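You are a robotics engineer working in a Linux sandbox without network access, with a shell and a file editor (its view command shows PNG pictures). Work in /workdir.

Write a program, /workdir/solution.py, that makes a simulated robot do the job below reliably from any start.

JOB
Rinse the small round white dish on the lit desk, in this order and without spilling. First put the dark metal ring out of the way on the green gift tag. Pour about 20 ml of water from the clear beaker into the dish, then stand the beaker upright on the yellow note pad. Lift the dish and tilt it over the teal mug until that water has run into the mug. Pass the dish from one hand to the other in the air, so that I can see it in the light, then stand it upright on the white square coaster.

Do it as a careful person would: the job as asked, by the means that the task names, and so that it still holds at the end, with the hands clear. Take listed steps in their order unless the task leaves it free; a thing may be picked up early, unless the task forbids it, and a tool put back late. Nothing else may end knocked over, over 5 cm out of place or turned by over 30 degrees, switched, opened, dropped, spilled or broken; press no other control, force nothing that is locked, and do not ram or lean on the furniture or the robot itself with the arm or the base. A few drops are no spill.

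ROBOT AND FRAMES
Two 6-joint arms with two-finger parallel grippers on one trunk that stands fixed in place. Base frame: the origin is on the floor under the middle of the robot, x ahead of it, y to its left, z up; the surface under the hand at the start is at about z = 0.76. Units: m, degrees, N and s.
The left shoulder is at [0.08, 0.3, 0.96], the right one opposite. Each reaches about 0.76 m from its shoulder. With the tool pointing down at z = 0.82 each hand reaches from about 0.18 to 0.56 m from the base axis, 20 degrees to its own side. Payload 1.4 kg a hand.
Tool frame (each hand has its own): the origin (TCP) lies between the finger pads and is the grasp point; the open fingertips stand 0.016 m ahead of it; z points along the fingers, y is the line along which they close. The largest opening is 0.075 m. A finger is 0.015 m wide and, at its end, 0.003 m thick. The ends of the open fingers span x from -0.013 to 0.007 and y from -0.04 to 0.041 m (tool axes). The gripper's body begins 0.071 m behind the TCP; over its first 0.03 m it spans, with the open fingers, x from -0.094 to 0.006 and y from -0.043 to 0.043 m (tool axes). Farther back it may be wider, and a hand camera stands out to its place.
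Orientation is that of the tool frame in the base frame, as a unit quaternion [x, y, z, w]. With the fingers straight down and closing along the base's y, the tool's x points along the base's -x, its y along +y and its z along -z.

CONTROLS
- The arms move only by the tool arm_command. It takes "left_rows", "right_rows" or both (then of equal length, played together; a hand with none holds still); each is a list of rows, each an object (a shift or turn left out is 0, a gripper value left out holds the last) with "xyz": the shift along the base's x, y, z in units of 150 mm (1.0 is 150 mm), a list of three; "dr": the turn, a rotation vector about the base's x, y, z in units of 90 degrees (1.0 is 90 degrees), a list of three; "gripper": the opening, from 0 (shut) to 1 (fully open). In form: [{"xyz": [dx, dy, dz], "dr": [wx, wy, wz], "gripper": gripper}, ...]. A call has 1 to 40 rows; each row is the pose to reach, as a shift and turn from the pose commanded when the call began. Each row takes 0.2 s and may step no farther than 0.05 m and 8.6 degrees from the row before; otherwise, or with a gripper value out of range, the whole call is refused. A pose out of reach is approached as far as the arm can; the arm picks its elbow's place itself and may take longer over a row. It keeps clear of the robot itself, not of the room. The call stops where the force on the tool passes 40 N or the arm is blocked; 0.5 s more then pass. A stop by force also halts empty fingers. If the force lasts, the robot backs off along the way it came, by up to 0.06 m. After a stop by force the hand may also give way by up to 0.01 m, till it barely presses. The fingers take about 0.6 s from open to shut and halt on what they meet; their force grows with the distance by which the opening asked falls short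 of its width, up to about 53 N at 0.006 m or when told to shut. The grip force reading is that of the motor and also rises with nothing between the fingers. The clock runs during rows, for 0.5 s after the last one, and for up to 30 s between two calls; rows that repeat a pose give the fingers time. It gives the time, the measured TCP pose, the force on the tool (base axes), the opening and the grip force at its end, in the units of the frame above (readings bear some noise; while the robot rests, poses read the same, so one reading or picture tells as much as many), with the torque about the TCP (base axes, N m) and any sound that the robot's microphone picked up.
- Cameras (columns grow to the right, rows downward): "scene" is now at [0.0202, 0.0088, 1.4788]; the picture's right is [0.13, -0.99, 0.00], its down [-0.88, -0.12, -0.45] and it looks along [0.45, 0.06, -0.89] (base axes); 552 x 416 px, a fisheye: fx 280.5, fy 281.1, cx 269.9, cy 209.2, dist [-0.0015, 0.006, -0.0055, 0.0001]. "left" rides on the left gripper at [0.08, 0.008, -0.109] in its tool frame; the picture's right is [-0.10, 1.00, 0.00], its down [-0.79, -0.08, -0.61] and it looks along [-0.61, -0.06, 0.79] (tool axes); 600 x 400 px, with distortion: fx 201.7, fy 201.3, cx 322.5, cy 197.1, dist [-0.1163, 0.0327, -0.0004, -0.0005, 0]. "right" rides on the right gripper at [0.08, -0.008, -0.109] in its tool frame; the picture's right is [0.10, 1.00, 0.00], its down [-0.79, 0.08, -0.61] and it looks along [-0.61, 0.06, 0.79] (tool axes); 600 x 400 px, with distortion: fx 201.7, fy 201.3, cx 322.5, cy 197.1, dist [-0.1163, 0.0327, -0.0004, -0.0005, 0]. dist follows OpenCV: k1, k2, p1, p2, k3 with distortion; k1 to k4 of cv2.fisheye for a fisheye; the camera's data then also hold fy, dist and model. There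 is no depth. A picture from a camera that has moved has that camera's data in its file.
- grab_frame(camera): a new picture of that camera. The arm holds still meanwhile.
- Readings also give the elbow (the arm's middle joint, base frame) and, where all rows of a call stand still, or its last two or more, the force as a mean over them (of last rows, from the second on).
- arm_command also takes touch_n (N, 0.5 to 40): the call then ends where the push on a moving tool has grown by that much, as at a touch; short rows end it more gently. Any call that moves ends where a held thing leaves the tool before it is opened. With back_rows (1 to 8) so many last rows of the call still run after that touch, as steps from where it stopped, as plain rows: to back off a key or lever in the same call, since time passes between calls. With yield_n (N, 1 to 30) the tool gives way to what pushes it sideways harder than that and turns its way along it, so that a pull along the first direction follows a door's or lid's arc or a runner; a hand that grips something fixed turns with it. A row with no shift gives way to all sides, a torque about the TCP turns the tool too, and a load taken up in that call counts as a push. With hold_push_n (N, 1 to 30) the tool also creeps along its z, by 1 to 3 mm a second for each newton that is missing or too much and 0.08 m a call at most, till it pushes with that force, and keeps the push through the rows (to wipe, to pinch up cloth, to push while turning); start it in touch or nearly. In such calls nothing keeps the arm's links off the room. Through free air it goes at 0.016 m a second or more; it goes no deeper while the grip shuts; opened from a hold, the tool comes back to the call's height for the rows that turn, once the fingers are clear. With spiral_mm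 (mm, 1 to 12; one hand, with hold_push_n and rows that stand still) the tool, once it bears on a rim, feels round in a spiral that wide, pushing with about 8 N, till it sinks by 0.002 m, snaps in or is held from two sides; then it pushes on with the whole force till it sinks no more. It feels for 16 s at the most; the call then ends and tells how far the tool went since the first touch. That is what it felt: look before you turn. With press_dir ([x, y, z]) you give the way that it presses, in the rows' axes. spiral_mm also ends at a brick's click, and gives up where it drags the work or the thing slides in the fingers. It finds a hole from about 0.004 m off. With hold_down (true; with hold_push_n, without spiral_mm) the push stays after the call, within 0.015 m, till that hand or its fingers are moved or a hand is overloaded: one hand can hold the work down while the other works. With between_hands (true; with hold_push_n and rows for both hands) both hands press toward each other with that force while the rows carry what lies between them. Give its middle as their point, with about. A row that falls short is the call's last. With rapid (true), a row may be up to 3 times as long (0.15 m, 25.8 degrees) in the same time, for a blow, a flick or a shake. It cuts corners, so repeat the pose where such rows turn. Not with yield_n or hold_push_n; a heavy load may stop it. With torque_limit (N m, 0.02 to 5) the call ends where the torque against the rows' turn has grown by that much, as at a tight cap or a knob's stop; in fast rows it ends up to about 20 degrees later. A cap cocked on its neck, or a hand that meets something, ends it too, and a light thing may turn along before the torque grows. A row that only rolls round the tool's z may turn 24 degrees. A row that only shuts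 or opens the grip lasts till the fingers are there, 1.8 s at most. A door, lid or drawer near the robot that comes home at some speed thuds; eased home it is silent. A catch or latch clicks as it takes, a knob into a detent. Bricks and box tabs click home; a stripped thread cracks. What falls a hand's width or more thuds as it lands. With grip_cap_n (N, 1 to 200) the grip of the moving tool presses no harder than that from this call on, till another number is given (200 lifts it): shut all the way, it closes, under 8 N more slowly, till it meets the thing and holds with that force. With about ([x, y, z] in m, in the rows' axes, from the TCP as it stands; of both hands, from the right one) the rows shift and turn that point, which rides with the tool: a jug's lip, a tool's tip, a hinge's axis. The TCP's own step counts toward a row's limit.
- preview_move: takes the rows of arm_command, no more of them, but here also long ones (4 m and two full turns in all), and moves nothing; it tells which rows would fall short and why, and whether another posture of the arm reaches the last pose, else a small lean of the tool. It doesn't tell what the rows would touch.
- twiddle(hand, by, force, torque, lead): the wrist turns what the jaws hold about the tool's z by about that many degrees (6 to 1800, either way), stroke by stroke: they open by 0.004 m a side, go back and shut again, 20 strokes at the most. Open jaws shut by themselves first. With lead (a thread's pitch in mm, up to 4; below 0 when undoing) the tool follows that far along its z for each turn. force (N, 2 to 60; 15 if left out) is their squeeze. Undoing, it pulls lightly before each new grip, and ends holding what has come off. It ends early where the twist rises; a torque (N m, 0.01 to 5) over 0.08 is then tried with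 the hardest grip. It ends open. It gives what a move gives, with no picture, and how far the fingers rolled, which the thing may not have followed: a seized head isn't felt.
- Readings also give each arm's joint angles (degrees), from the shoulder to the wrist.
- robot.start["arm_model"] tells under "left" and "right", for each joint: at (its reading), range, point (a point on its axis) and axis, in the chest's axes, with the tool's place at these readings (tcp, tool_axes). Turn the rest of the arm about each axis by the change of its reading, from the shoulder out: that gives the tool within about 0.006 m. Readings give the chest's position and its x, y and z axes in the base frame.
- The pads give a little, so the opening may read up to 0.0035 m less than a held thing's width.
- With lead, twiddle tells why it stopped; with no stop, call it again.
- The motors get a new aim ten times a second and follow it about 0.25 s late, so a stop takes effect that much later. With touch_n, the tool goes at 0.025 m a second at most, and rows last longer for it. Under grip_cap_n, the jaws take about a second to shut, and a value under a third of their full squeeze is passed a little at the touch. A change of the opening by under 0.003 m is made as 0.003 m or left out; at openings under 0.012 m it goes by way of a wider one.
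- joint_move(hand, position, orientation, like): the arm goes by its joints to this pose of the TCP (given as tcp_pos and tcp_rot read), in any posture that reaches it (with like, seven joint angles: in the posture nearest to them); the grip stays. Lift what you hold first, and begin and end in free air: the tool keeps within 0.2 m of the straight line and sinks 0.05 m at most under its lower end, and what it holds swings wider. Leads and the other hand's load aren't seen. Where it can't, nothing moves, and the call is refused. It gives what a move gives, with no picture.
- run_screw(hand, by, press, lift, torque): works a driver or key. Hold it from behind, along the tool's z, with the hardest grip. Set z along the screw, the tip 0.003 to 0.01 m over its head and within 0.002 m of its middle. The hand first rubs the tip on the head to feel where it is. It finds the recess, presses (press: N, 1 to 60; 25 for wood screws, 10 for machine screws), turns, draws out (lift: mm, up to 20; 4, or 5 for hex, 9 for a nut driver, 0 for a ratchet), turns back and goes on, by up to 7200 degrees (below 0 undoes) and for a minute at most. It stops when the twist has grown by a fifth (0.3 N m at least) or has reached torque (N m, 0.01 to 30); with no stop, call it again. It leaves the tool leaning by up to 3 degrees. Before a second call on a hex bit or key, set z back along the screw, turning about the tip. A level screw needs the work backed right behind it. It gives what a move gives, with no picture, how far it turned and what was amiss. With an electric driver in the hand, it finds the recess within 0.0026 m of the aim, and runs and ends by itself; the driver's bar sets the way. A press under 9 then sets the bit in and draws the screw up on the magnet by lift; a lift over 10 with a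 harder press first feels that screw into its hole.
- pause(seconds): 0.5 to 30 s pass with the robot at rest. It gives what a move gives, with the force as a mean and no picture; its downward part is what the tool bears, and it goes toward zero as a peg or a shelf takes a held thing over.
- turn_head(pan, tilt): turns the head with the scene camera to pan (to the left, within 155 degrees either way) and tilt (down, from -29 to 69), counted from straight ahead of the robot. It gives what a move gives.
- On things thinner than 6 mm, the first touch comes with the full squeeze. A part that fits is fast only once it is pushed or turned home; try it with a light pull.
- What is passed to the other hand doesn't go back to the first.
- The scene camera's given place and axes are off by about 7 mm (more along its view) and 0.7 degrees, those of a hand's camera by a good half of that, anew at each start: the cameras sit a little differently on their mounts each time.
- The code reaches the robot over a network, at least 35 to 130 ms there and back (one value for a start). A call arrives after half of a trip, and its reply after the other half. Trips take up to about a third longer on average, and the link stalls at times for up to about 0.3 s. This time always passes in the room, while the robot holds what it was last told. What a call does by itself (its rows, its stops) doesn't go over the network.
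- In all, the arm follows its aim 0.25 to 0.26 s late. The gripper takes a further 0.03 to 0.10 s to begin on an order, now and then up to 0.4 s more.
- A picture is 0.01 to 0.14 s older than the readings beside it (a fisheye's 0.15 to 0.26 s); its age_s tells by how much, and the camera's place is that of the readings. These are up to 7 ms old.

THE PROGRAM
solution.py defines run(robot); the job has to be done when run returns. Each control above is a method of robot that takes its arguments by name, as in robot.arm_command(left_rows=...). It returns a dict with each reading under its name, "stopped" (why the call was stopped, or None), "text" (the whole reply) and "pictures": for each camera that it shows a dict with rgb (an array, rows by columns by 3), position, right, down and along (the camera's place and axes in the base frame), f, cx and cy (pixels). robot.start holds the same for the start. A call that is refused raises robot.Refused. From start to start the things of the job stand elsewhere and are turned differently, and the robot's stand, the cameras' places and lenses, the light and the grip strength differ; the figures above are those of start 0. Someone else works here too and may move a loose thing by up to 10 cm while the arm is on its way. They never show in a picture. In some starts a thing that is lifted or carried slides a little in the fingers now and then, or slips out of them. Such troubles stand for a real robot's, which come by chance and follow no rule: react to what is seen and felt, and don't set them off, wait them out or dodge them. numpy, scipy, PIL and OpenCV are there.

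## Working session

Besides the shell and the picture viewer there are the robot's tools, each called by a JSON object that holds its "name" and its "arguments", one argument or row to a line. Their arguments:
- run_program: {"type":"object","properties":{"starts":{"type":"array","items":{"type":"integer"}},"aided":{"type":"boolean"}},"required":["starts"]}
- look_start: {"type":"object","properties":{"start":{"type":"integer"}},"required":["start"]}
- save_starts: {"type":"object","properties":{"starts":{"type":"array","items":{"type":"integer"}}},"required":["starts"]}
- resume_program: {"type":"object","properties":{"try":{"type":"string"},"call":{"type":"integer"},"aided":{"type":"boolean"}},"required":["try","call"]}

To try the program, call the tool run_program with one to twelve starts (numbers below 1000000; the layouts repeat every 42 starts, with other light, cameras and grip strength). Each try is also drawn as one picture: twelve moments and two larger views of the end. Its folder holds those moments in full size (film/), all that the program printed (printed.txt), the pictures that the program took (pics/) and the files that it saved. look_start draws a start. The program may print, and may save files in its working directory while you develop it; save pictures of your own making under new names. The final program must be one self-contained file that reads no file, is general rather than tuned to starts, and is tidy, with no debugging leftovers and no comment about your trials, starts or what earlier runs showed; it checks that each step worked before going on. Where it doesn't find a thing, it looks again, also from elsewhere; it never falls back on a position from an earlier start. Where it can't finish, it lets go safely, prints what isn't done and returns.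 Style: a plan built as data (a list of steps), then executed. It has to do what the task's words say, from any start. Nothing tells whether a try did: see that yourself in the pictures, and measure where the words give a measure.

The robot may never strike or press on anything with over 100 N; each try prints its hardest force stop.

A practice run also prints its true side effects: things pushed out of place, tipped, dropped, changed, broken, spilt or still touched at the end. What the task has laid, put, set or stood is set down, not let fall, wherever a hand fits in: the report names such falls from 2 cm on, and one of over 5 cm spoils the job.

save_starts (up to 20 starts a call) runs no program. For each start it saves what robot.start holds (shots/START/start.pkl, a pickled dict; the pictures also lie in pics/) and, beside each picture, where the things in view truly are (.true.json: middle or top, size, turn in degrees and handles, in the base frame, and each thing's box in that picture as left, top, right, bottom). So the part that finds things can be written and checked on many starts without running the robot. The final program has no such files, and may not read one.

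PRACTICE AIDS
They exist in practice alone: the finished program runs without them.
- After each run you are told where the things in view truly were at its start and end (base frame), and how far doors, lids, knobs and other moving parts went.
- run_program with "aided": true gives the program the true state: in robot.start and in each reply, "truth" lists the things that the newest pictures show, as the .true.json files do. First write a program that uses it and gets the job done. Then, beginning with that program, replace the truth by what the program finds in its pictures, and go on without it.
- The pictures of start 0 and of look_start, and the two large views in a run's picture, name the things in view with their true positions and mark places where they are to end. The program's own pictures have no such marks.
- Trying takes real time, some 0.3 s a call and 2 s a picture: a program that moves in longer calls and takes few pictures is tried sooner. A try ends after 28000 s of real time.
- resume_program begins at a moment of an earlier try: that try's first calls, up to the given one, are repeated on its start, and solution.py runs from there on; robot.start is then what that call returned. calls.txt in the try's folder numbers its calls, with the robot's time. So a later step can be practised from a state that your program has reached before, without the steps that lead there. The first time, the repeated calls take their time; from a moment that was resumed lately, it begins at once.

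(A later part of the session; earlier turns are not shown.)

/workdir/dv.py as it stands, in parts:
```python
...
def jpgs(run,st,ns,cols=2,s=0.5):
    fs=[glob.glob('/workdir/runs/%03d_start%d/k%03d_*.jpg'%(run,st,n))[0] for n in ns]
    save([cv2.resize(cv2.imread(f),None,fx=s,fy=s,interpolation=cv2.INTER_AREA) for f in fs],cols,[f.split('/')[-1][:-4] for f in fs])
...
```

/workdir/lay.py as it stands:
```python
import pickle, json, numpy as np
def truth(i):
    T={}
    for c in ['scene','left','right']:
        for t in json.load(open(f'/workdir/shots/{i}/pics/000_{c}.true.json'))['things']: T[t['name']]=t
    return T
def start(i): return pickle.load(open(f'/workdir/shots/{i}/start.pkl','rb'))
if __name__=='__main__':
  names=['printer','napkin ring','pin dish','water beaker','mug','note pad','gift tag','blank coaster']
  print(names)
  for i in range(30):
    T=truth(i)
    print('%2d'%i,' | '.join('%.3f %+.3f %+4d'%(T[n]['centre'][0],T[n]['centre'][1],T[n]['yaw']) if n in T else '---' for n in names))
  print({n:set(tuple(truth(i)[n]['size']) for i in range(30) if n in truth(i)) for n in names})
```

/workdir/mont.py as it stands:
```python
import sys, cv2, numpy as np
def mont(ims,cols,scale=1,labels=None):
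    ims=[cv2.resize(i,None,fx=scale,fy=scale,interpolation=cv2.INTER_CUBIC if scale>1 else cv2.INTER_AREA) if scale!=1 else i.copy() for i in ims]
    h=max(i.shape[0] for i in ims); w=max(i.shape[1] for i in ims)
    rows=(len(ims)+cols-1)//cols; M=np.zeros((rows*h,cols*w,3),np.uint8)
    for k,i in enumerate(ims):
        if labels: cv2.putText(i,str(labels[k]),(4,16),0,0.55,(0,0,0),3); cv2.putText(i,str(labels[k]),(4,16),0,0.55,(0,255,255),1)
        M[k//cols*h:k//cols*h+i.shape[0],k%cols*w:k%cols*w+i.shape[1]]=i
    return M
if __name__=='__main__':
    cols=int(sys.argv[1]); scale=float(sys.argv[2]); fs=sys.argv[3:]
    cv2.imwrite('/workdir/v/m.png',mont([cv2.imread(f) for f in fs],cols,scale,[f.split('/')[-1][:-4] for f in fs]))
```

{"name": "run_program", "arguments": {
  "starts": [1,6,10,13,14,4,7,9]
}}

```text
start 1: the program ran to its end; ended at 250 s after 138 calls; force stops 0; side effects: none; picture: runs/022_start1/film.png
truly, at the start (base frame, m): napkin ring middle [0.47, 0.03, 0.773], turned -90.0 degrees; gift tag middle [0.681, 0.033, 0.761], turned -21.0 degrees; water beaker middle [0.453, 0.132, 0.815], turned -99.0 degrees; pin dish middle [0.47, 0.03, 0.773], turned -90.0 degrees; note pad middle [0.599, 0.085, 0.766], turned -180.0 degrees; mug middle [0.453, -0.1, 0.807], turned 33.0 degrees; blank coaster middle [0.59, -0.01, 0.762], turned -90.0 degrees; bookplate middle [0.55, -0.4, 0.761], turned -94.0 degrees; copy paper stack middle [0.587, 0.36, 0.776], turned -90.0 degrees; desk light switch middle [0.638, -0.158, 0.866], slid to 0.012 (shut 0.0, open 0.012); stapler head middle [0.518, -0.54, 0.808], turned to -0.0 degrees (shut 0.0, open 12.0); stapler middle [0.52, -0.54, 0.78], turned -90.0 degrees;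 desk top drawer middle [0.597, 0.223, 0.663], slid to 0.0 (shut 0.0, open 0.368); printer test page button middle [0.68, 0.465, 0.912], slid to -0.0 (shut 0.0, open 0.002); printer power button middle [0.68, 0.495, 0.912], slid to -0.0 (shut 0.0, open 0.002); printer middle [0.661, 0.36, 0.834], turned -90.0 degrees
truly, at the end (base frame, m): napkin ring middle [0.677, 0.033, 0.77], turned -124.0 degrees; gift tag middle [0.681, 0.033, 0.761], turned -20.0 degrees; water beaker middle [0.603, 0.081, 0.827], turned -118.0 degrees; pin dish middle [0.588, -0.011, 0.777], turned 173.0 degrees; note pad middle [0.599, 0.085, 0.766], turned -180.0 degrees; mug middle [0.453, -0.1, 0.807], turned 33.0 degrees; blank coaster middle [0.59, -0.01, 0.762], turned -90.0 degrees; stapler head middle [0.518, -0.54, 0.808], turned to -0.0 degrees (shut 0.0, open 12.0); bookplate middle [0.55, -0.4, 0.761], turned -94.0 degrees; stapler middle [0.52, -0.54, 0.78], turned -90.0 degrees; copy paper stack middle [0.587, 0.36, 0.776], turned -90.0 degrees; hole punch lever middle [0.537, -0.67, 0.883], turned to -0.0 degrees (shut 0.0, open 32.0); printer test page button middle [0.68, 0.465, 0.912], slid to -0.0 (shut 0.0, open 0.002); printer power button middle [0.68, 0.495, 0.912], slid to -0.0 (shut 0.0, open 0.002); hole punch ram middle [0.56, -0.67, 0.797], slid to -0.0 (shut 0.0, open 0.016); hole punch middle [0.55, -0.67, 0.791], turned -90.0 degrees
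truly, parts that move: desk light switch slides from 0 (shut) to 12 (open) mm: 12 at the start, 12 to 12 on the way, 12 at the end; stapler head turns from 0 (shut) to 12 (open) degrees: -0 at the start, -0 to -0 on the way, -0 at the end; desk top drawer slides from 0 (shut) to 368 (open) mm: 0 at the start, 0 to 0 on the way, 0 at the end; printer test page button slides from 0 (shut) to 2 (open) mm: -0 at the start, -0 to -0 on the way, -0 at the end; printer power button slides from 0 (shut) to 2 (open) mm: -0 at the start, -0 to -0 on the way, -0 at the end; hole punch lever turns from 0 (shut) to 32 (open) degrees: -0 at the start, -0 to -0 on the way, -0 at the end; hole punch ram slides from 0 (shut) to 16 (open) mm: -0 at the start, -0 to -0 on the way, -0 at the end; desk middle drawer slides from 0 (shut) to 368 (open) mm: 0 at the start, 0 to 0 on the way, 0 at the end

start 6: the program ran to its end; ended at 305 s after 170 calls; force stops 0; side effects: none; picture: runs/022_start6/film.png
truly, at the start (base frame, m): napkin ring middle [0.47, -0.07, 0.773], turned -90.0 degrees; gift tag middle [0.681, -0.003, 0.761], turned 167.0 degrees; water beaker middle [0.47, 0.07, 0.815], turned -90.0 degrees; pin dish middle [0.47, -0.07, 0.773], turned -90.0 degrees; note pad middle [0.565, 0.065, 0.766], turned -90.0 degrees; mug middle [0.519, -0.262, 0.807], turned 166.0 degrees; blank coaster middle [0.673, -0.135, 0.762], turned 130.0 degrees; copy paper stack middle [0.587, 0.26, 0.776], turned -90.0 degrees; desk light switch middle [0.638, -0.258, 0.866], slid to 0.012 (shut 0.0, open 0.012); bookplate middle [0.55, -0.5, 0.761], turned -94.0 degrees; folded glasses middle [0.48, 0.56, 0.781], turned -140.0 degrees; computer power button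 middle [0.538, 0.6, 0.874], slid to -0.0 (shut 0.0, open 0.002); desk top drawer middle [0.597, 0.123, 0.663], slid to 0.0 (shut 0.0, open 0.368); printer middle [0.661, 0.26, 0.834], turned -90.0 degrees; stapler head middle [0.518, -0.64, 0.808], turned to -0.0 degrees (shut 0.0, open 12.0); stapler middle [0.52, -0.64, 0.78], turned -90.0 degrees
truly, at the end (base frame, m): napkin ring middle [0.682, -0.006, 0.77], turned -87.0 degrees; gift tag middle [0.681, -0.003, 0.761], turned 167.0 degrees; water beaker middle [0.567, 0.066, 0.827], turned -75.0 degrees; pin dish middle [0.668, -0.133, 0.777], turned 153.0 degrees; note pad middle [0.565, 0.065, 0.766], turned -90.0 degrees; mug middle [0.454, -0.247, 0.807], turned 164.0 degrees; blank coaster middle [0.673, -0.135, 0.762], turned 130.0 degrees; bookplate middle [0.55, -0.5, 0.761], turned -94.0 degrees; copy paper stack middle [0.587, 0.26, 0.776], turned -90.0 degrees; desk light switch middle [0.638, -0.258, 0.866], slid to 0.012 (shut 0.0, open 0.012); printer test page button middle [0.68, 0.365, 0.912], slid to -0.0 (shut 0.0, open 0.002); stapler head middle [0.518, -0.64, 0.808], turned to -0.0 degrees (shut 0.0, open 12.0); printer power button middle [0.68, 0.395, 0.912], slid to -0.0 (shut 0.0, open 0.002); stapler middle [0.52, -0.64, 0.78], turned -90.0 degrees
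truly, parts that move: desk light switch slides from 0 (shut) to 12 (open) mm: 12 at the start, 12 to 12 on the way, 12 at the end; computer power button slides from 0 (shut) to 2 (open) mm: -0 at the start, -0 to -0 on the way, -0 at the end; desk top drawer slides from 0 (shut) to 368 (open) mm: 0 at the start, 0 to 0 on the way, 0 at the end; stapler head turns from 0 (shut) to 12 (open) degrees: -0 at the start, -0 to -0 on the way, -0 at the end; desk middle drawer slides from 0 (shut) to 368 (open) mm: 0 at the start, 0 to 0 on the way, 0 at the end; printer toner lid turns from 0 (shut) to 80 (open) degrees: -0 at the start, -0 to -0 on the way, -0 at the end; printer test page button slides from 0 (shut) to 2 (open) mm: -0 at the start, -0 to -0 on the way, -0 at the end; printer power button slides from 0 (shut) to 2 (open) mm: -0 at the start, -0 to -0 on the way, -0 at the end
Setback in 'pass the dish to the other hand': the right camera doesn't show the dish.
Setback in 'pass the dish to the other hand': the right camera doesn't show the dish.

start 10: the program ran to its end; ended at 277 s after 152 calls; force stops 0; side effects: mug tipped; spilled 22 ml or g; mug was pushed out of place; mug was dropped, not set down; something was spilt; picture: runs/022_start10/film.png
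truly, at the start (base frame, m): napkin ring middle [0.47, -0.02, 0.773], turned -90.0 degrees; gift tag middle [0.676, 0.054, 0.761], turned 160.0 degrees; water beaker middle [0.466, 0.072, 0.815], turned -94.0 degrees; pin dish middle [0.47, -0.02, 0.773], turned -90.0 degrees; note pad middle [0.588, 0.073, 0.766], turned -83.0 degrees; mug middle [0.456, -0.161, 0.807], turned 57.0 degrees; blank coaster middle [0.635, -0.109, 0.762], turned -63.0 degrees; copy paper stack middle [0.587, 0.31, 0.776], turned -90.0 degrees; bookplate middle [0.55, -0.45, 0.761], turned -94.0 degrees; desk light switch middle [0.638, -0.208, 0.866], slid to 0.012 (shut 0.0, open 0.012); stapler head middle [0.518, -0.59, 0.808], turned to -0.0 degrees (shut 0.0, open 12.0); desk top drawer middle [0.597, 0.173, 0.663], slid to 0.0 (shut 0.0, open 0.368); stapler middle [0.52, -0.59, 0.78], turned -90.0 degrees; folded glasses middle [0.48, 0.61, 0.781], turned -140.0 degrees; printer middle [0.661, 0.31, 0.834], turned -90.0 degrees; computer power button middle [0.538, 0.65, 0.874], slid to -0.0 (shut 0.0, open 0.002)
truly, at the end (base frame, m): napkin ring middle [0.679, 0.054, 0.77], turned -135.0 degrees; gift tag middle [0.676, 0.054, 0.761], turned 160.0 degrees; water beaker middle [0.591, 0.072, 0.827], turned -89.0 degrees; pin dish middle [0.64, -0.106, 0.777], turned 151.0 degrees; note pad middle [0.588, 0.073, 0.766], turned -83.0 degrees; mug middle [0.032, -0.296, 0.031], turned -82.0 degrees; blank coaster middle [0.635, -0.109, 0.762], turned -63.0 degrees; bookplate middle [0.55, -0.45, 0.761], turned -94.0 degrees; stapler head middle [0.518, -0.59, 0.808], turned to -0.0 degrees (shut 0.0, open 12.0); copy paper stack middle [0.587, 0.31, 0.776], turned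 -90.0 degrees; stapler middle [0.52, -0.59, 0.78], turned -90.0 degrees; printer test page button middle [0.68, 0.415, 0.912], slid to -0.0 (shut 0.0, open 0.002); printer power button middle [0.68, 0.445, 0.912], slid to -0.0 (shut 0.0, open 0.002); hole punch lever middle [0.537, -0.72, 0.883], turned to -0.0 degrees (shut 0.0, open 32.0)
truly, parts that move: desk light switch slides from 0 (shut) to 12 (open) mm: 12 at the start, 12 to 12 on the way, 12 at the end; stapler head turns from 0 (shut) to 12 (open) degrees: -0 at the start, -0 to -0 on the way, -0 at the end; desk top drawer slides from 0 (shut) to 368 (open) mm: 0 at the start, 0 to 0 on the way, 0 at the end; computer power button slides from 0 (shut) to 2 (open) mm: -0 at the start, -0 to -0 on the way, -0 at the end; hole punch lever turns from 0 (shut) to 32 (open) degrees: -0 at the start, -0 to -0 on the way, -0 at the end; printer test page button slides from 0 (shut) to 2 (open) mm: -0 at the start, -0 to -0 on the way, -0 at the end; desk middle drawer slides from 0 (shut) to 368 (open) mm: 0 at the start, 0 to 0 on the way, 0 at the end; printer toner lid turns from 0 (shut) to 80 (open) degrees: -0 at the start, -0 to -0 on the way, -0 at the end
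Setback in 'stand the dish on the coaster': the coaster is not where it was.
Setback in 'stand the dish on the coaster': the right arm was stopped: stopped in row 20 (right hand): the arm was blocked; the commanded pose is now the measured one.

start 13: the program ran to its end; ended at 252 s after 138 calls; force stops 0; side effects: none; picture: runs/022_start13/film.png
truly, at the start (base frame, m): napkin ring middle [0.42, 0.03, 0.773], turned -90.0 degrees; gift tag middle [0.673, 0.07, 0.761], turned -71.0 degrees; water beaker middle [0.42, 0.17, 0.815], turned -90.0 degrees; pin dish middle [0.42, 0.03, 0.773], turned -90.0 degrees; note pad middle [0.515, 0.165, 0.766], turned -90.0 degrees; mug middle [0.473, -0.153, 0.807], turned 177.0 degrees; blank coaster middle [0.624, -0.059, 0.762], turned 179.0 degrees; bookplate middle [0.5, -0.4, 0.761], turned -94.0 degrees; copy paper stack middle [0.537, 0.36, 0.776], turned -90.0 degrees; desk light switch middle [0.588, -0.158, 0.866], slid to 0.012 (shut 0.0, open 0.012); stapler head middle [0.468, -0.54, 0.808], turned to -0.0 degrees (shut 0.0, open 12.0); stapler middle [0.47, -0.54, 0.78], turned -90.0 degrees; desk top drawer middle [0.547, 0.223, 0.663], slid to 0.0 (shut 0.0, open 0.368); printer test page button middle [0.63, 0.465, 0.912], slid to -0.0 (shut 0.0, open 0.002); printer power button middle [0.63, 0.495, 0.912], slid to -0.0 (shut 0.0, open 0.002); printer middle [0.611, 0.36, 0.834], turned -90.0 degrees
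truly, at the end (base frame, m): napkin ring middle [0.678, 0.071, 0.77], turned -65.0 degrees; gift tag middle [0.673, 0.07, 0.761], turned -71.0 degrees; water beaker middle [0.518, 0.166, 0.827], turned -111.0 degrees; pin dish middle [0.621, -0.06, 0.777], turned -5.0 degrees; note pad middle [0.515, 0.165, 0.766], turned -90.0 degrees; mug middle [0.473, -0.153, 0.807], turned 177.0 degrees; blank coaster middle [0.624, -0.059, 0.762], turned 179.0 degrees; stapler head middle [0.468, -0.54, 0.808], turned to -0.0 degrees (shut 0.0, open 12.0); bookplate middle [0.5, -0.4, 0.761], turned -94.0 degrees; copy paper stack middle [0.537, 0.36, 0.776], turned -90.0 degrees; stapler middle [0.47, -0.54, 0.78], turned -90.0 degrees; printer test page button middle [0.63, 0.465, 0.912], slid to -0.0 (shut 0.0, open 0.002); printer power button middle [0.63, 0.495, 0.912], slid to -0.0 (shut 0.0, open 0.002); hole punch lever middle [0.487, -0.67, 0.883], turned to -0.0 degrees (shut 0.0, open 32.0); desk light switch middle [0.588, -0.158, 0.866], slid to 0.012 (shut 0.0, open 0.012); hole punch ram middle [0.51, -0.67, 0.797], slid to -0.0 (shut 0.0, open 0.016)
truly, parts that move: desk light switch slides from 0 (shut) to 12 (open) mm: 12 at the start, 12 to 12 on the way, 12 at the end; stapler head turns from 0 (shut) to 12 (open) degrees: -0 at the start, -0 to -0 on the way, -0 at the end; desk top drawer slides from 0 (shut) to 368 (open) mm: 0 at the start, 0 to 0 on the way, 0 at the end; printer test page button slides from 0 (shut) to 2 (open) mm: -0 at the start, -0 to -0 on the way, -0 at the end; printer power button slides from 0 (shut) to 2 (open) mm: -0 at the start, -0 to -0 on the way, -0 at the end; hole punch lever turns from 0 (shut) to 32 (open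) degrees: -0 at the start, -0 to -0 on the way, -0 at the end; hole punch ram slides from 0 (shut) to 16 (open) mm: -0 at the start, -0 to -0 on the way, -0 at the end; desk middle drawer slides from 0 (shut) to 368 (open) mm: 0 at the start, 0 to 0 on the way, 0 at the end

start 14: the program ran to its end; ended at 258 s after 141 calls; force stops 0; side effects: none; picture: runs/022_start14/film.png
truly, at the start (base frame, m): napkin ring middle [0.47, -0.07, 0.773], turned -90.0 degrees; gift tag middle [0.698, 0.0, 0.761], turned -5.0 degrees; water beaker middle [0.445, 0.032, 0.815], turned 29.0 degrees; pin dish middle [0.47, -0.07, 0.773], turned -90.0 degrees; note pad middle [0.587, 0.022, 0.766], turned -64.0 degrees; mug middle [0.454, -0.201, 0.807], turned 67.0 degrees; blank coaster middle [0.708, -0.116, 0.762], turned -116.0 degrees; copy paper stack middle [0.587, 0.26, 0.776], turned -90.0 degrees; desk light switch middle [0.638, -0.258, 0.866], slid to 0.012 (shut 0.0, open 0.012); bookplate middle [0.55, -0.5, 0.761], turned -94.0 degrees; printer test page button middle [0.68, 0.365, 0.912], slid to -0.0 (shut 0.0, open 0.002); folded glasses middle [0.48, 0.56, 0.781], turned -140.0 degrees; printer power button middle [0.68, 0.395, 0.912], slid to -0.0 (shut 0.0, open 0.002); computer power button middle [0.538, 0.6, 0.874], slid to -0.0 (shut 0.0, open 0.002); desk top drawer middle [0.597, 0.123, 0.663], slid to 0.0 (shut 0.0, open 0.368); printer middle [0.661, 0.26, 0.834], turned -90.0 degrees
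truly, at the end (base frame, m): napkin ring middle [0.693, 0.002, 0.77], turned -105.0 degrees; gift tag middle [0.698, 0.0, 0.761], turned -5.0 degrees; water beaker middle [0.592, 0.021, 0.827], turned 39.0 degrees; pin dish middle [0.714, -0.103, 0.777], turned -175.0 degrees; note pad middle [0.587, 0.022, 0.766], turned -64.0 degrees; mug middle [0.552, -0.178, 0.807], turned 64.0 degrees; blank coaster middle [0.708, -0.116, 0.762], turned -116.0 degrees; bookplate middle [0.55, -0.5, 0.761], turned -94.0 degrees; copy paper stack middle [0.587, 0.26, 0.776], turned -90.0 degrees; desk light switch middle [0.638, -0.258, 0.866], slid to 0.012 (shut 0.0, open 0.012); stapler head middle [0.518, -0.64, 0.808], turned to -0.0 degrees (shut 0.0, open 12.0); printer test page button middle [0.68, 0.365, 0.912], slid to -0.0 (shut 0.0, open 0.002); printer power button middle [0.68, 0.395, 0.912], slid to -0.0 (shut 0.0, open 0.002); stapler middle [0.52, -0.64, 0.78], turned -90.0 degrees
truly, parts that move: desk light switch slides from 0 (shut) to 12 (open) mm: 12 at the start, 12 to 12 on the way, 12 at the end; printer test page button slides from 0 (shut) to 2 (open) mm: -0 at the start, -0 to -0 on the way, -0 at the end; printer power button slides from 0 (shut) to 2 (open) mm: -0 at the start, -0 to -0 on the way, -0 at the end; computer power button slides from 0 (shut) to 2 (open) mm: -0 at the start, -0 to -0 on the way, -0 at the end; desk top drawer slides from 0 (shut) to 368 (open) mm: 0 at the start, 0 to 0 on the way, 0 at the end; stapler head turns from 0 (shut) to 12 (open) degrees: -0 at the start, -0 to -0 on the way, -0 at the end; desk middle drawer slides from 0 (shut) to 368 (open) mm: 0 at the start, 0 to 0 on the way, 0 at the end; printer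 toner lid turns from 0 (shut) to 80 (open) degrees: -0 at the start, -0 to -0 on the way, -0 at the end

start 4: the program ran to its end; ended at 246 s after 138 calls; force stops 0; side effects: none; picture: runs/022_start4/film.png
truly, at the start (base frame, m): napkin ring middle [0.47, 0.03, 0.773], turned -90.0 degrees; gift tag middle [0.687, 0.092, 0.761], turned 17.0 degrees; water beaker middle [0.47, 0.17, 0.815], turned -90.0 degrees; pin dish middle [0.47, 0.03, 0.773], turned -90.0 degrees; note pad middle [0.588, 0.129, 0.766], turned 81.0 degrees; mug middle [0.456, -0.156, 0.807], turned -85.0 degrees; blank coaster middle [0.665, -0.042, 0.762], turned -171.0 degrees; bookplate middle [0.55, -0.4, 0.761], turned -94.0 degrees; copy paper stack middle [0.587, 0.36, 0.776], turned -90.0 degrees; stapler head middle [0.518, -0.54, 0.808], turned to -0.0 degrees (shut 0.0, open 12.0); desk light switch middle [0.638, -0.158, 0.866], slid to 0.012 (shut 0.0, open 0.012); stapler middle [0.52, -0.54, 0.78], turned -90.0 degrees; desk top drawer middle [0.597, 0.223, 0.663], slid to 0.0 (shut 0.0, open 0.368); printer test page button middle [0.68, 0.465, 0.912], slid to -0.0 (shut 0.0, open 0.002); printer power button middle [0.68, 0.495, 0.912], slid to -0.0 (shut 0.0, open 0.002); printer middle [0.661, 0.36, 0.834], turned -90.0 degrees
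truly, at the end (base frame, m): napkin ring middle [0.683, 0.089, 0.77], turned -104.0 degrees; gift tag middle [0.687, 0.092, 0.761], turned 17.0 degrees; water beaker middle [0.591, 0.128, 0.827], turned -106.0 degrees; pin dish middle [0.662, -0.041, 0.777], turned 130.0 degrees; note pad middle [0.588, 0.129, 0.766], turned 81.0 degrees; mug middle [0.456, -0.156, 0.807], turned -85.0 degrees; blank coaster middle [0.665, -0.042, 0.762], turned -171.0 degrees; stapler head middle [0.518, -0.54, 0.808], turned to -0.0 degrees (shut 0.0, open 12.0); bookplate middle [0.55, -0.4, 0.761], turned -94.0 degrees; stapler middle [0.52, -0.54, 0.78], turned -90.0 degrees; copy paper stack middle [0.587, 0.36, 0.776], turned -90.0 degrees; hole punch lever middle [0.537, -0.67, 0.883], turned to -0.0 degrees (shut 0.0, open 32.0); printer test page button middle [0.68, 0.465, 0.912], slid to -0.0 (shut 0.0, open 0.002); printer power button middle [0.68, 0.495, 0.912], slid to -0.0 (shut 0.0, open 0.002); desk light switch middle [0.638, -0.158, 0.866], slid to 0.012 (shut 0.0, open 0.012); hole punch ram middle [0.56, -0.67, 0.797], slid to -0.0 (shut 0.0, open 0.016)
truly, parts that move: stapler head turns from 0 (shut) to 12 (open) degrees: -0 at the start, -0 to -0 on the way, -0 at the end; desk light switch slides from 0 (shut) to 12 (open) mm: 12 at the start, 12 to 12 on the way, 12 at the end; desk top drawer slides from 0 (shut) to 368 (open) mm: 0 at the start, 0 to 0 on the way, 0 at the end; printer test page button slides from 0 (shut) to 2 (open) mm: -0 at the start, -0 to -0 on the way, -0 at the end; printer power button slides from 0 (shut) to 2 (open) mm: -0 at the start, -0 to -0 on the way, -0 at the end; hole punch lever turns from 0 (shut) to 32 (open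) degrees: -0 at the start, -0 to -0 on the way, -0 at the end; desk middle drawer slides from 0 (shut) to 368 (open) mm: 0 at the start, 0 to 0 on the way, 0 at the end; hole punch ram slides from 0 (shut) to 16 (open) mm: -0 at the start, -0 to -0 on the way, -0 at the end

start 7: the program ran to its end; ended at 272 s after 152 calls; force stops 0; side effects: none; picture: runs/022_start7/film.png
truly, at the start (base frame, m): napkin ring middle [0.42, 0.03, 0.773], turned -90.0 degrees; gift tag middle [0.66, 0.087, 0.761], turned -87.0 degrees; water beaker middle [0.42, 0.17, 0.815], turned -90.0 degrees; pin dish middle [0.42, 0.03, 0.773], turned -90.0 degrees; note pad middle [0.546, 0.097, 0.766], turned 92.0 degrees; mug middle [0.447, -0.12, 0.807], turned 90.0 degrees; blank coaster middle [0.615, -0.105, 0.762], turned 13.0 degrees; bookplate middle [0.5, -0.4, 0.761], turned -94.0 degrees; copy paper stack middle [0.537, 0.36, 0.776], turned -90.0 degrees; desk light switch middle [0.588, -0.158, 0.866], slid to 0.012 (shut 0.0, open 0.012); stapler head middle [0.468, -0.54, 0.808], turned to -0.0 degrees (shut 0.0, open 12.0); stapler middle [0.47, -0.54, 0.78], turned -90.0 degrees; desk top drawer middle [0.547, 0.223, 0.663], slid to 0.0 (shut 0.0, open 0.368); printer test page button middle [0.63, 0.465, 0.912], slid to -0.0 (shut 0.0, open 0.002); printer power button middle [0.63, 0.495, 0.912], slid to -0.0 (shut 0.0, open 0.002); printer middle [0.611, 0.36, 0.834], turned -90.0 degrees
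truly, at the end (base frame, m): napkin ring middle [0.664, 0.087, 0.77], turned -90.0 degrees; gift tag middle [0.66, 0.087, 0.761], turned -87.0 degrees; water beaker middle [0.548, 0.097, 0.827], turned -121.0 degrees; pin dish middle [0.615, -0.107, 0.777], turned 162.0 degrees; note pad middle [0.546, 0.097, 0.766], turned 92.0 degrees; mug middle [0.447, -0.12, 0.807], turned 90.0 degrees; blank coaster middle [0.615, -0.105, 0.762], turned 13.0 degrees; stapler head middle [0.468, -0.54, 0.808], turned to -0.0 degrees (shut 0.0, open 12.0); bookplate middle [0.5, -0.4, 0.761], turned -94.0 degrees; copy paper stack middle [0.537, 0.36, 0.776], turned -90.0 degrees; stapler middle [0.47, -0.54, 0.78], turned -90.0 degrees; printer test page button middle [0.63, 0.465, 0.912], slid to -0.0 (shut 0.0, open 0.002); hole punch lever middle [0.487, -0.67, 0.883], turned to -0.0 degrees (shut 0.0, open 32.0); printer power button middle [0.63, 0.495, 0.912], slid to -0.0 (shut 0.0, open 0.002); hole punch ram middle [0.51, -0.67, 0.797], slid to -0.0 (shut 0.0, open 0.016); hole punch middle [0.5, -0.67, 0.791], turned -90.0 degrees
truly, parts that move: desk light switch slides from 0 (shut) to 12 (open) mm: 12 at the start, 12 to 12 on the way, 12 at the end; stapler head turns from 0 (shut) to 12 (open) degrees: -0 at the start, -0 to -0 on the way, -0 at the end; desk top drawer slides from 0 (shut) to 368 (open) mm: 0 at the start, 0 to 0 on the way, 0 at the end; printer test page button slides from 0 (shut) to 2 (open) mm: -0 at the start, -0 to -0 on the way, -0 at the end; printer power button slides from 0 (shut) to 2 (open) mm: -0 at the start, -0 to -0 on the way, -0 at the end; hole punch lever turns from 0 (shut) to 32 (open) degrees: -0 at the start, -0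 to -0 on the way, -0 at the end; hole punch ram slides from 0 (shut) to 16 (open) mm: -0 at the start, -0 to -0 on the way, -0 at the end; desk middle drawer slides from 0 (shut) to 368 (open) mm: 0 at the start, 0 to 0 on the way, 0 at the end
Setback in 'stand the beaker on the note pad': the pad is not where it was.

start 9: the program ran to its end; ended at 248 s after 137 calls; force stops 0; side effects: none; picture: runs/022_start9/film.png
truly, at the start (base frame, m): napkin ring middle [0.42, -0.02, 0.773], turned -90.0 degrees; gift tag middle [0.563, 0.012, 0.761], turned 110.0 degrees; water beaker middle [0.405, 0.078, 0.815], turned 5.0 degrees; pin dish middle [0.42, -0.02, 0.773], turned -90.0 degrees; note pad middle [0.515, 0.115, 0.766], turned -90.0 degrees; mug middle [0.451, -0.17, 0.807], turned 109.0 degrees; blank coaster middle [0.592, -0.087, 0.762], turned 5.0 degrees; copy paper stack middle [0.537, 0.31, 0.776], turned -90.0 degrees; desk light switch middle [0.588, -0.208, 0.866], slid to 0.012 (shut 0.0, open 0.012); bookplate middle [0.5, -0.45, 0.761], turned -94.0 degrees; printer power button middle [0.63, 0.445, 0.912], slid to -0.0 (shut 0.0, open 0.002); desk top drawer middle [0.547, 0.173, 0.663], slid to 0.0 (shut 0.0, open 0.368); printer middle [0.611, 0.31, 0.834], turned -90.0 degrees; stapler head middle [0.468, -0.59, 0.808], turned to -0.0 degrees (shut 0.0, open 12.0); stapler middle [0.47, -0.59, 0.78], turned -90.0 degrees; folded glasses middle [0.43, 0.61, 0.781], turned -140.0 degrees
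truly, at the end (base frame, m): napkin ring middle [0.567, 0.014, 0.77], turned -114.0 degrees; gift tag middle [0.563, 0.012, 0.761], turned 110.0 degrees; water beaker middle [0.515, 0.115, 0.827], turned 8.0 degrees; pin dish middle [0.591, -0.084, 0.777], turned -3.0 degrees; note pad middle [0.515, 0.115, 0.766], turned -90.0 degrees; mug middle [0.451, -0.17, 0.807], turned 109.0 degrees; blank coaster middle [0.592, -0.087, 0.762], turned 5.0 degrees; bookplate middle [0.5, -0.45, 0.761], turned -94.0 degrees; copy paper stack middle [0.537, 0.31, 0.776], turned -90.0 degrees; stapler head middle [0.468, -0.59, 0.808], turned to -0.0 degrees (shut 0.0, open 12.0); stapler middle [0.47, -0.59, 0.78], turned -90.0 degrees; printer test page button middle [0.63, 0.415, 0.912], slid to -0.0 (shut 0.0, open 0.002); desk light switch middle [0.588, -0.208, 0.866], slid to 0.012 (shut 0.0, open 0.012); printer power button middle [0.63, 0.445, 0.912], slid to -0.0 (shut 0.0, open 0.002); hole punch lever middle [0.487, -0.72, 0.883], turned to -0.0 degrees (shut 0.0, open 32.0); printer middle [0.611, 0.31, 0.834], turned -90.0 degrees
truly, parts that move: desk light switch slides from 0 (shut) to 12 (open) mm: 12 at the start, 12 to 12 on the way, 12 at the end; printer power button slides from 0 (shut) to 2 (open) mm: -0 at the start, -0 to -0 on the way, -0 at the end; desk top drawer slides from 0 (shut) to 368 (open) mm: 0 at the start, 0 to 0 on the way, 0 at the end; stapler head turns from 0 (shut) to 12 (open) degrees: -0 at the start, -0 to -0 on the way, -0 at the end; hole punch lever turns from 0 (shut) to 32 (open) degrees: -0 at the start, -0 to -0 on the way, -0 at the end; printer test page button slides from 0 (shut) to 2 (open) mm: -0 at the start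, -0 to -0 on the way, -0 at the end; hole punch ram slides from 0 (shut) to 16 (open) mm: -0 at the start, -0 to -0 on the way, -0 at the end; desk middle drawer slides from 0 (shut) to 368 (open) mm: 0 at the start, 0 to 0 on the way, 0 at the end
```

```bash
cd /workdir; sed -n '/===== 8/,/===== 9/p' runs/022_start10/log.txt | cut -c1-330 | grep -v "^survey [rbptc]" | head -70; sed -n '/===== 7/,/===== 8/p' runs/022_start10/log.txt | cut -c1-200 | grep -v "^survey [rbptc]" | tail -8
```

```text
===== 8 stand the dish on the coaster
  > k072_scene
set down dish [0.    0.    0.004] 0.0
path right free 0.030
drive right 234.4 to [ 0.5869 -0.1077  0.8313] off [-0.9  1.6  0.4] [ 0.3 -0.   0.2] bias [-0.11  0.24 -0.5   0.12  0.14 -0.02] gap 0.0024
  > k073_right_held
held right dish score 0.85 moved [ 1.1 -0.3  3.3] [ 1.6 -4.7 -0. ] gap 0.0024
look right turn [0.19 0.44 0.13] sd [0.17 0.56 0.35] doubt 0.6 True
  > k074_right_coaster
spot right coaster score 1.00 off [6.2 2.9 3.1] sd [0.5 0.3 0.7]
drive right 236.9 to [ 0.5883 -0.1007  0.8027] off [ 1.3 -0.2  0.5] [ 0.1  0.2 -0.1] bias [-0.03 -0.32  0.78 -0.68  0.27 -0.01] gap 0.0024
  > k075_right_held
held right dish score 0.94 moved [-0.1  0.2 -0.1] [1.  0.6 0.1] gap 0.0024
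look right turn [ 1.45 -0.26 -0.79] sd [0.24 0.66 0.59] doubt 0.6 True
  > k076_right_coaster
spot right coaster score 0.77 off [-15.8   2.4   0.3] sd [3.3 1.4 5.8]
moved coaster
SETBACK stand the dish on the coaster the coaster is not where it was
drive right 239.2 to [ 0.5902 -0.1013  0.8415] off [-3.1 -4.7 -6.6] [-0.9  1.4 -0.2] bias [ 0.11 -0.69  0.78 -1.27  0.26  0.05] gap 0.0024
path right free 0.024
!! call 130 arm_command stopped in row 20 (right hand): the arm was blocked; the commanded pose is now the measured one None clock: 244.6 / left_tcp_pos: [0.2977, 0.3623, 0.9638] / left_tcp_rot: [0.0, 0.965, -0.012, 0.264] / left_force: [0.6, -0.2, -0.5] / left_ft_torque: [-0.01, 0.02, -0.03] / left_finger_gap: 0.036 / left_fing
SHORT [-20.3  -7.1 -23.8] [-1.8  4.  -0.2] q [[ 23.   1. 136.   8. 109. -90.]
 [ 24.   2. 139.   8. 109. -89.]] clock: 244.6
left_tcp_pos: [0.2977, 0.3623, 0.9638]
left_tcp_rot: [0.0, 0.965, -0.012, 0.264]
left_force: [0.6, -0.2, -0.5]
left_ft_torque: [-0.01, 0.02, -0.03]
left_finger_gap: 0.036
left_finger_force: 0.0
left_joint angles: [-19.2, -23.6, 0.0, 129.2, 45.6, 79.2, -16.3]
left_elbow: [-0.0212, 0.2717
SETBACK stand the dish on the coaster the right arm was stopped: stopped in row 20 (right hand): the arm was blocked; the commanded pose is now the measured one
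drive right 246.2 to [ 0.3934 -0.2467  0.903 ] off [6.2 2.1 5.8] [ 0.8 -1.2 -0.1] bias [ 0.13 -0.04  0.54  0.    0.15 -0.07] gap 0.0024
path right free 0.023
drive right 247.8 to [ 0.4126 -0.2403  0.9115] off [5.  1.9 6.2] [ 0.6 -1.  -0.1] bias [ 0.19  0.02  1.07  0.12  0.24 -0.1 ] gap 0.0024
desk [ 0.3901 -0.2477  0.0029] fit 0.80 [-0.2301  0.7269  0.3715]
MOVED ring
MOVED coaster
  > k077_scene
  > k078_scene
set down dish [0.    0.    0.004] 0.0
path right free 0.029
drive right 255.4 to [ 0.5861 -0.1078  0.8355] off [3.6 1.8 6.5] [-0.7 -1.1 -0. ] bias [ 0.06 -0.31  1.5  -0.19 -0.47  0.13] gap 0.0024
  > k079_right_held
held right dish score 0.94 moved [0. 0. 0.] [0. 0. 0.] gap 0.0024
look right turn [-0.46  0.21 -0.11] sd [0.18 0.56 0.32] doubt 0.6 True
  > k080_right_coaster
spot right coaster score 1.00 off [ 4.2  2.3 -0.3] sd [0.4 0.2 0.7]
drive right 258.3 to [ 0.5882 -0.1066  0.8035] off [4.  3.1 5.7] [ 0.3 -1.   0.1] bias [-0.01 -0.4   1.5  -0.16 -0.64  0.2 ] gap 0.0024
  > k081_right_held
held right dish score 0.94 moved [0. 0. 0.] [0. 0. 0.] gap 0.0024
look right turn [-0.2  -0.28  0.29] sd [0.18 0.55 0.44] doubt 0.6 True
  > k082_right_coaster
spot right coaster score 1.00 off [ 0.5  0.5 -1.5] sd [0.4 0.2 0.6]
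drive right 260.4 to [ 0.5882 -0.1066  0.8035] off [3.6 2.  1.8] [ 0.3 -0.7 -0.2] bias [-0.02 -0.4   1.5  -0.16 -0.77  0.14] gap 0.0024
drive right 261.9 to [ 0.5882 -0.1066  0.8035] off [4.  1.9 1.2] [ 0.4 -0.3 -0.2] bias [-0.02 -1.02  1.5  -0.16 -0.72  0.03] gap 0.0024
drive right 263.7 to [ 0.5882 -0.1066  0.7935] off [5.5 2.  9.3] [ 0.7 -1.2  0.1] bias [-0.02 -1.02  1.5  -0.16 -0.72  0.03] gap 0.0024
drive right 265.5 to [ 0.5882 -0.1066  0.7935] off [4.  2.4 8.1] [ 0.7 -0.6  0.4] bias [-0.02 -1.02  1.5  -0.16 -0.72  0.03] gap 0.0024
grip right 0.02 -> 0.0204 0.0 [ 0.5921 -0.104   0.8011] [-4.1, -2.4, 1.4]
drive right 268.3 to [ 0.5921 -0.104   0.8061] off [5.4 3.9 5.8] [ 0.6 -0.7  0.1] bias [-0.02 -1.48  1.5  -0.73 -0.72  0.03] gap 0.0204
drive right 270.0 to [ 0.5921 -0.104   0.8061] off [ 7.2  5.6 11. ] [ 1.2 -1.7  0. ] bias [-0.02 -1.5   1.5  -0.75 -0.67  0.03] gap 0.0204
drive right 272.4 to [ 0.5737 -0.0891  0.8964] off [8.2 3.  9.6] [ 1.  -1.2  0.3] bias [ 0.16 -1.5   1.5  -1.13 -0.4   0.29] gap 0.0364
look right turn [-0.16  0.19 -0.13] sd [0.13 0.32 0.23] doubt 0.6 True
  > k083_right_dish
spot right dish score 0.84 off [-1.6  1.5  1.6] sd [0.6 0.3 1. ]
path right free 0.041
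drive right 276.9 to [ 0.29 -0.37  0.97] off [ 8.8  6.9 11.7] [-1.1 -1.6 -1.3] bias [-1.5  -1.22  1.5  -0.89 -1.5  -1.5 ] gap 0.0364
survey mug score 0.00  [ 0.6167 -0.0261  0.76  ] [176. 150.]
survey dish score 0.80  [ 0.6345 -0.1048  0.764 ] [ 1. -3.]
  > k084_scene
drive left 225.8 to [0.4795 0.0702 0.9836] off [-0.2 -1.7 -8.8] [-0.8 -1.6 -0.2] bias [-0.15  0.1  -0.6   0.   -0.22 -0.16] gap 0.036
  > k071_right_held
held right dish score 0.04 moved [0. 0. 0.] [0. 0. 0.] gap 0.0036
look right turn [-0.   -0.13  0.34] sd [0.16 0.19 0.22] doubt 0.6 True
path left free 0.030
drive left 230.0 to [0.29 0.37 0.97] off [-6.1 -1.8 -8.3] [-0.4  1.3 -0.1] bias [-0.1   0.23 -1.5  -0.04 -0.18 -0.06] gap 0.036
== state 7 after call 123 real 389s
===== 8 stand the dish on the coaster
```

View /workdir/runs/022_start10/film.png

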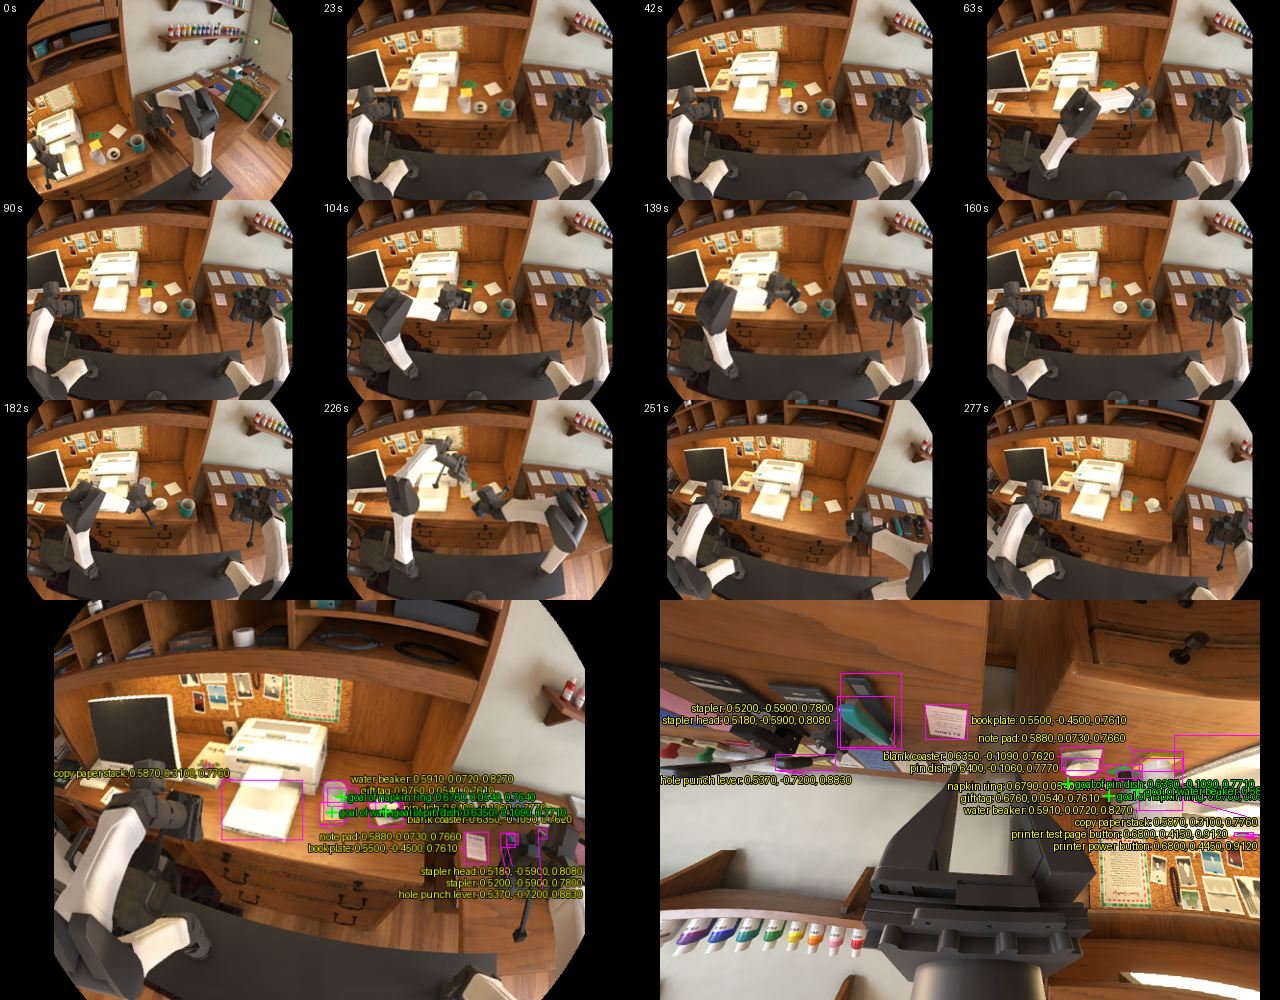

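```bash
cd /workdir; grep -n "^!! call 130" runs/022_start10/log.txt | cut -c1-1500; sed -n '124,134p' runs/022_start10/calls.txt | cut -c1-400; python - <<'E'
from dv import *
jpgs(22,10,[71,74,76,77],2,.6)
E
```

```text
439:!! call 130 arm_command stopped in row 20 (right hand): the arm was blocked; the commanded pose is now the measured one None clock: 244.6 / left_tcp_pos: [0.2977, 0.3623, 0.9638] / left_tcp_rot: [0.0, 0.965, -0.012, 0.264] / left_force: [0.6, -0.2, -0.5] / left_ft_torque: [-0.01, 0.02, -0.03] / left_finger_gap: 0.036 / left_finger_force: 0.0 / left_joint angles: [-19.2, -23.6, 0.0, 129.2, 45.6, 79.2, -16.3] / left_elbow: [-0.0212, 0.2717, 1.2021] / right_tcp_pos: [0.4105, -0.2522, 0.8867] / right_tcp_rot: [0.766, -0.563, 0.278, -0.136] / right_force: [-3.3, 0.2, -1.6] / right_ft_torque: [-0.01, -0.04, 0.05] / right_finger_gap: 0.0024 / right_finger_force: 52.8 / right_joint angles: [23.5, 1.5, 0.0, 139.1, 8.2, 109.0, -89.3] / right_elbow: [0.085, -0.2892, 1.2239] / right joints allow a turn about the tool's z of: [220.0, -20.0] / chest position: [0.0001, 0.0001, 0.9599] / chest axes: [[1.0, 0.0, 0.0], [0.0, 1.0, 0.0], [0.0, 0.0, 1.0]] / head pan, tilt: [0.1, 54.9] / heard: thud / stops so far: 1 / stopped in row 20 (right hand): the arm was blocked; the commanded pose is now the measured one
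124 230.1 s grab_frame
125 234.4 s arm_command
126 234.5 s grab_frame
127 236.9 s arm_command
128 237.0 s grab_frame
129 239.2 s arm_command
130 244.6 s arm_command
131 246.2 s arm_command
132 247.8 s arm_command
133 249.0 s turn_head
134 250.0 s pause
```

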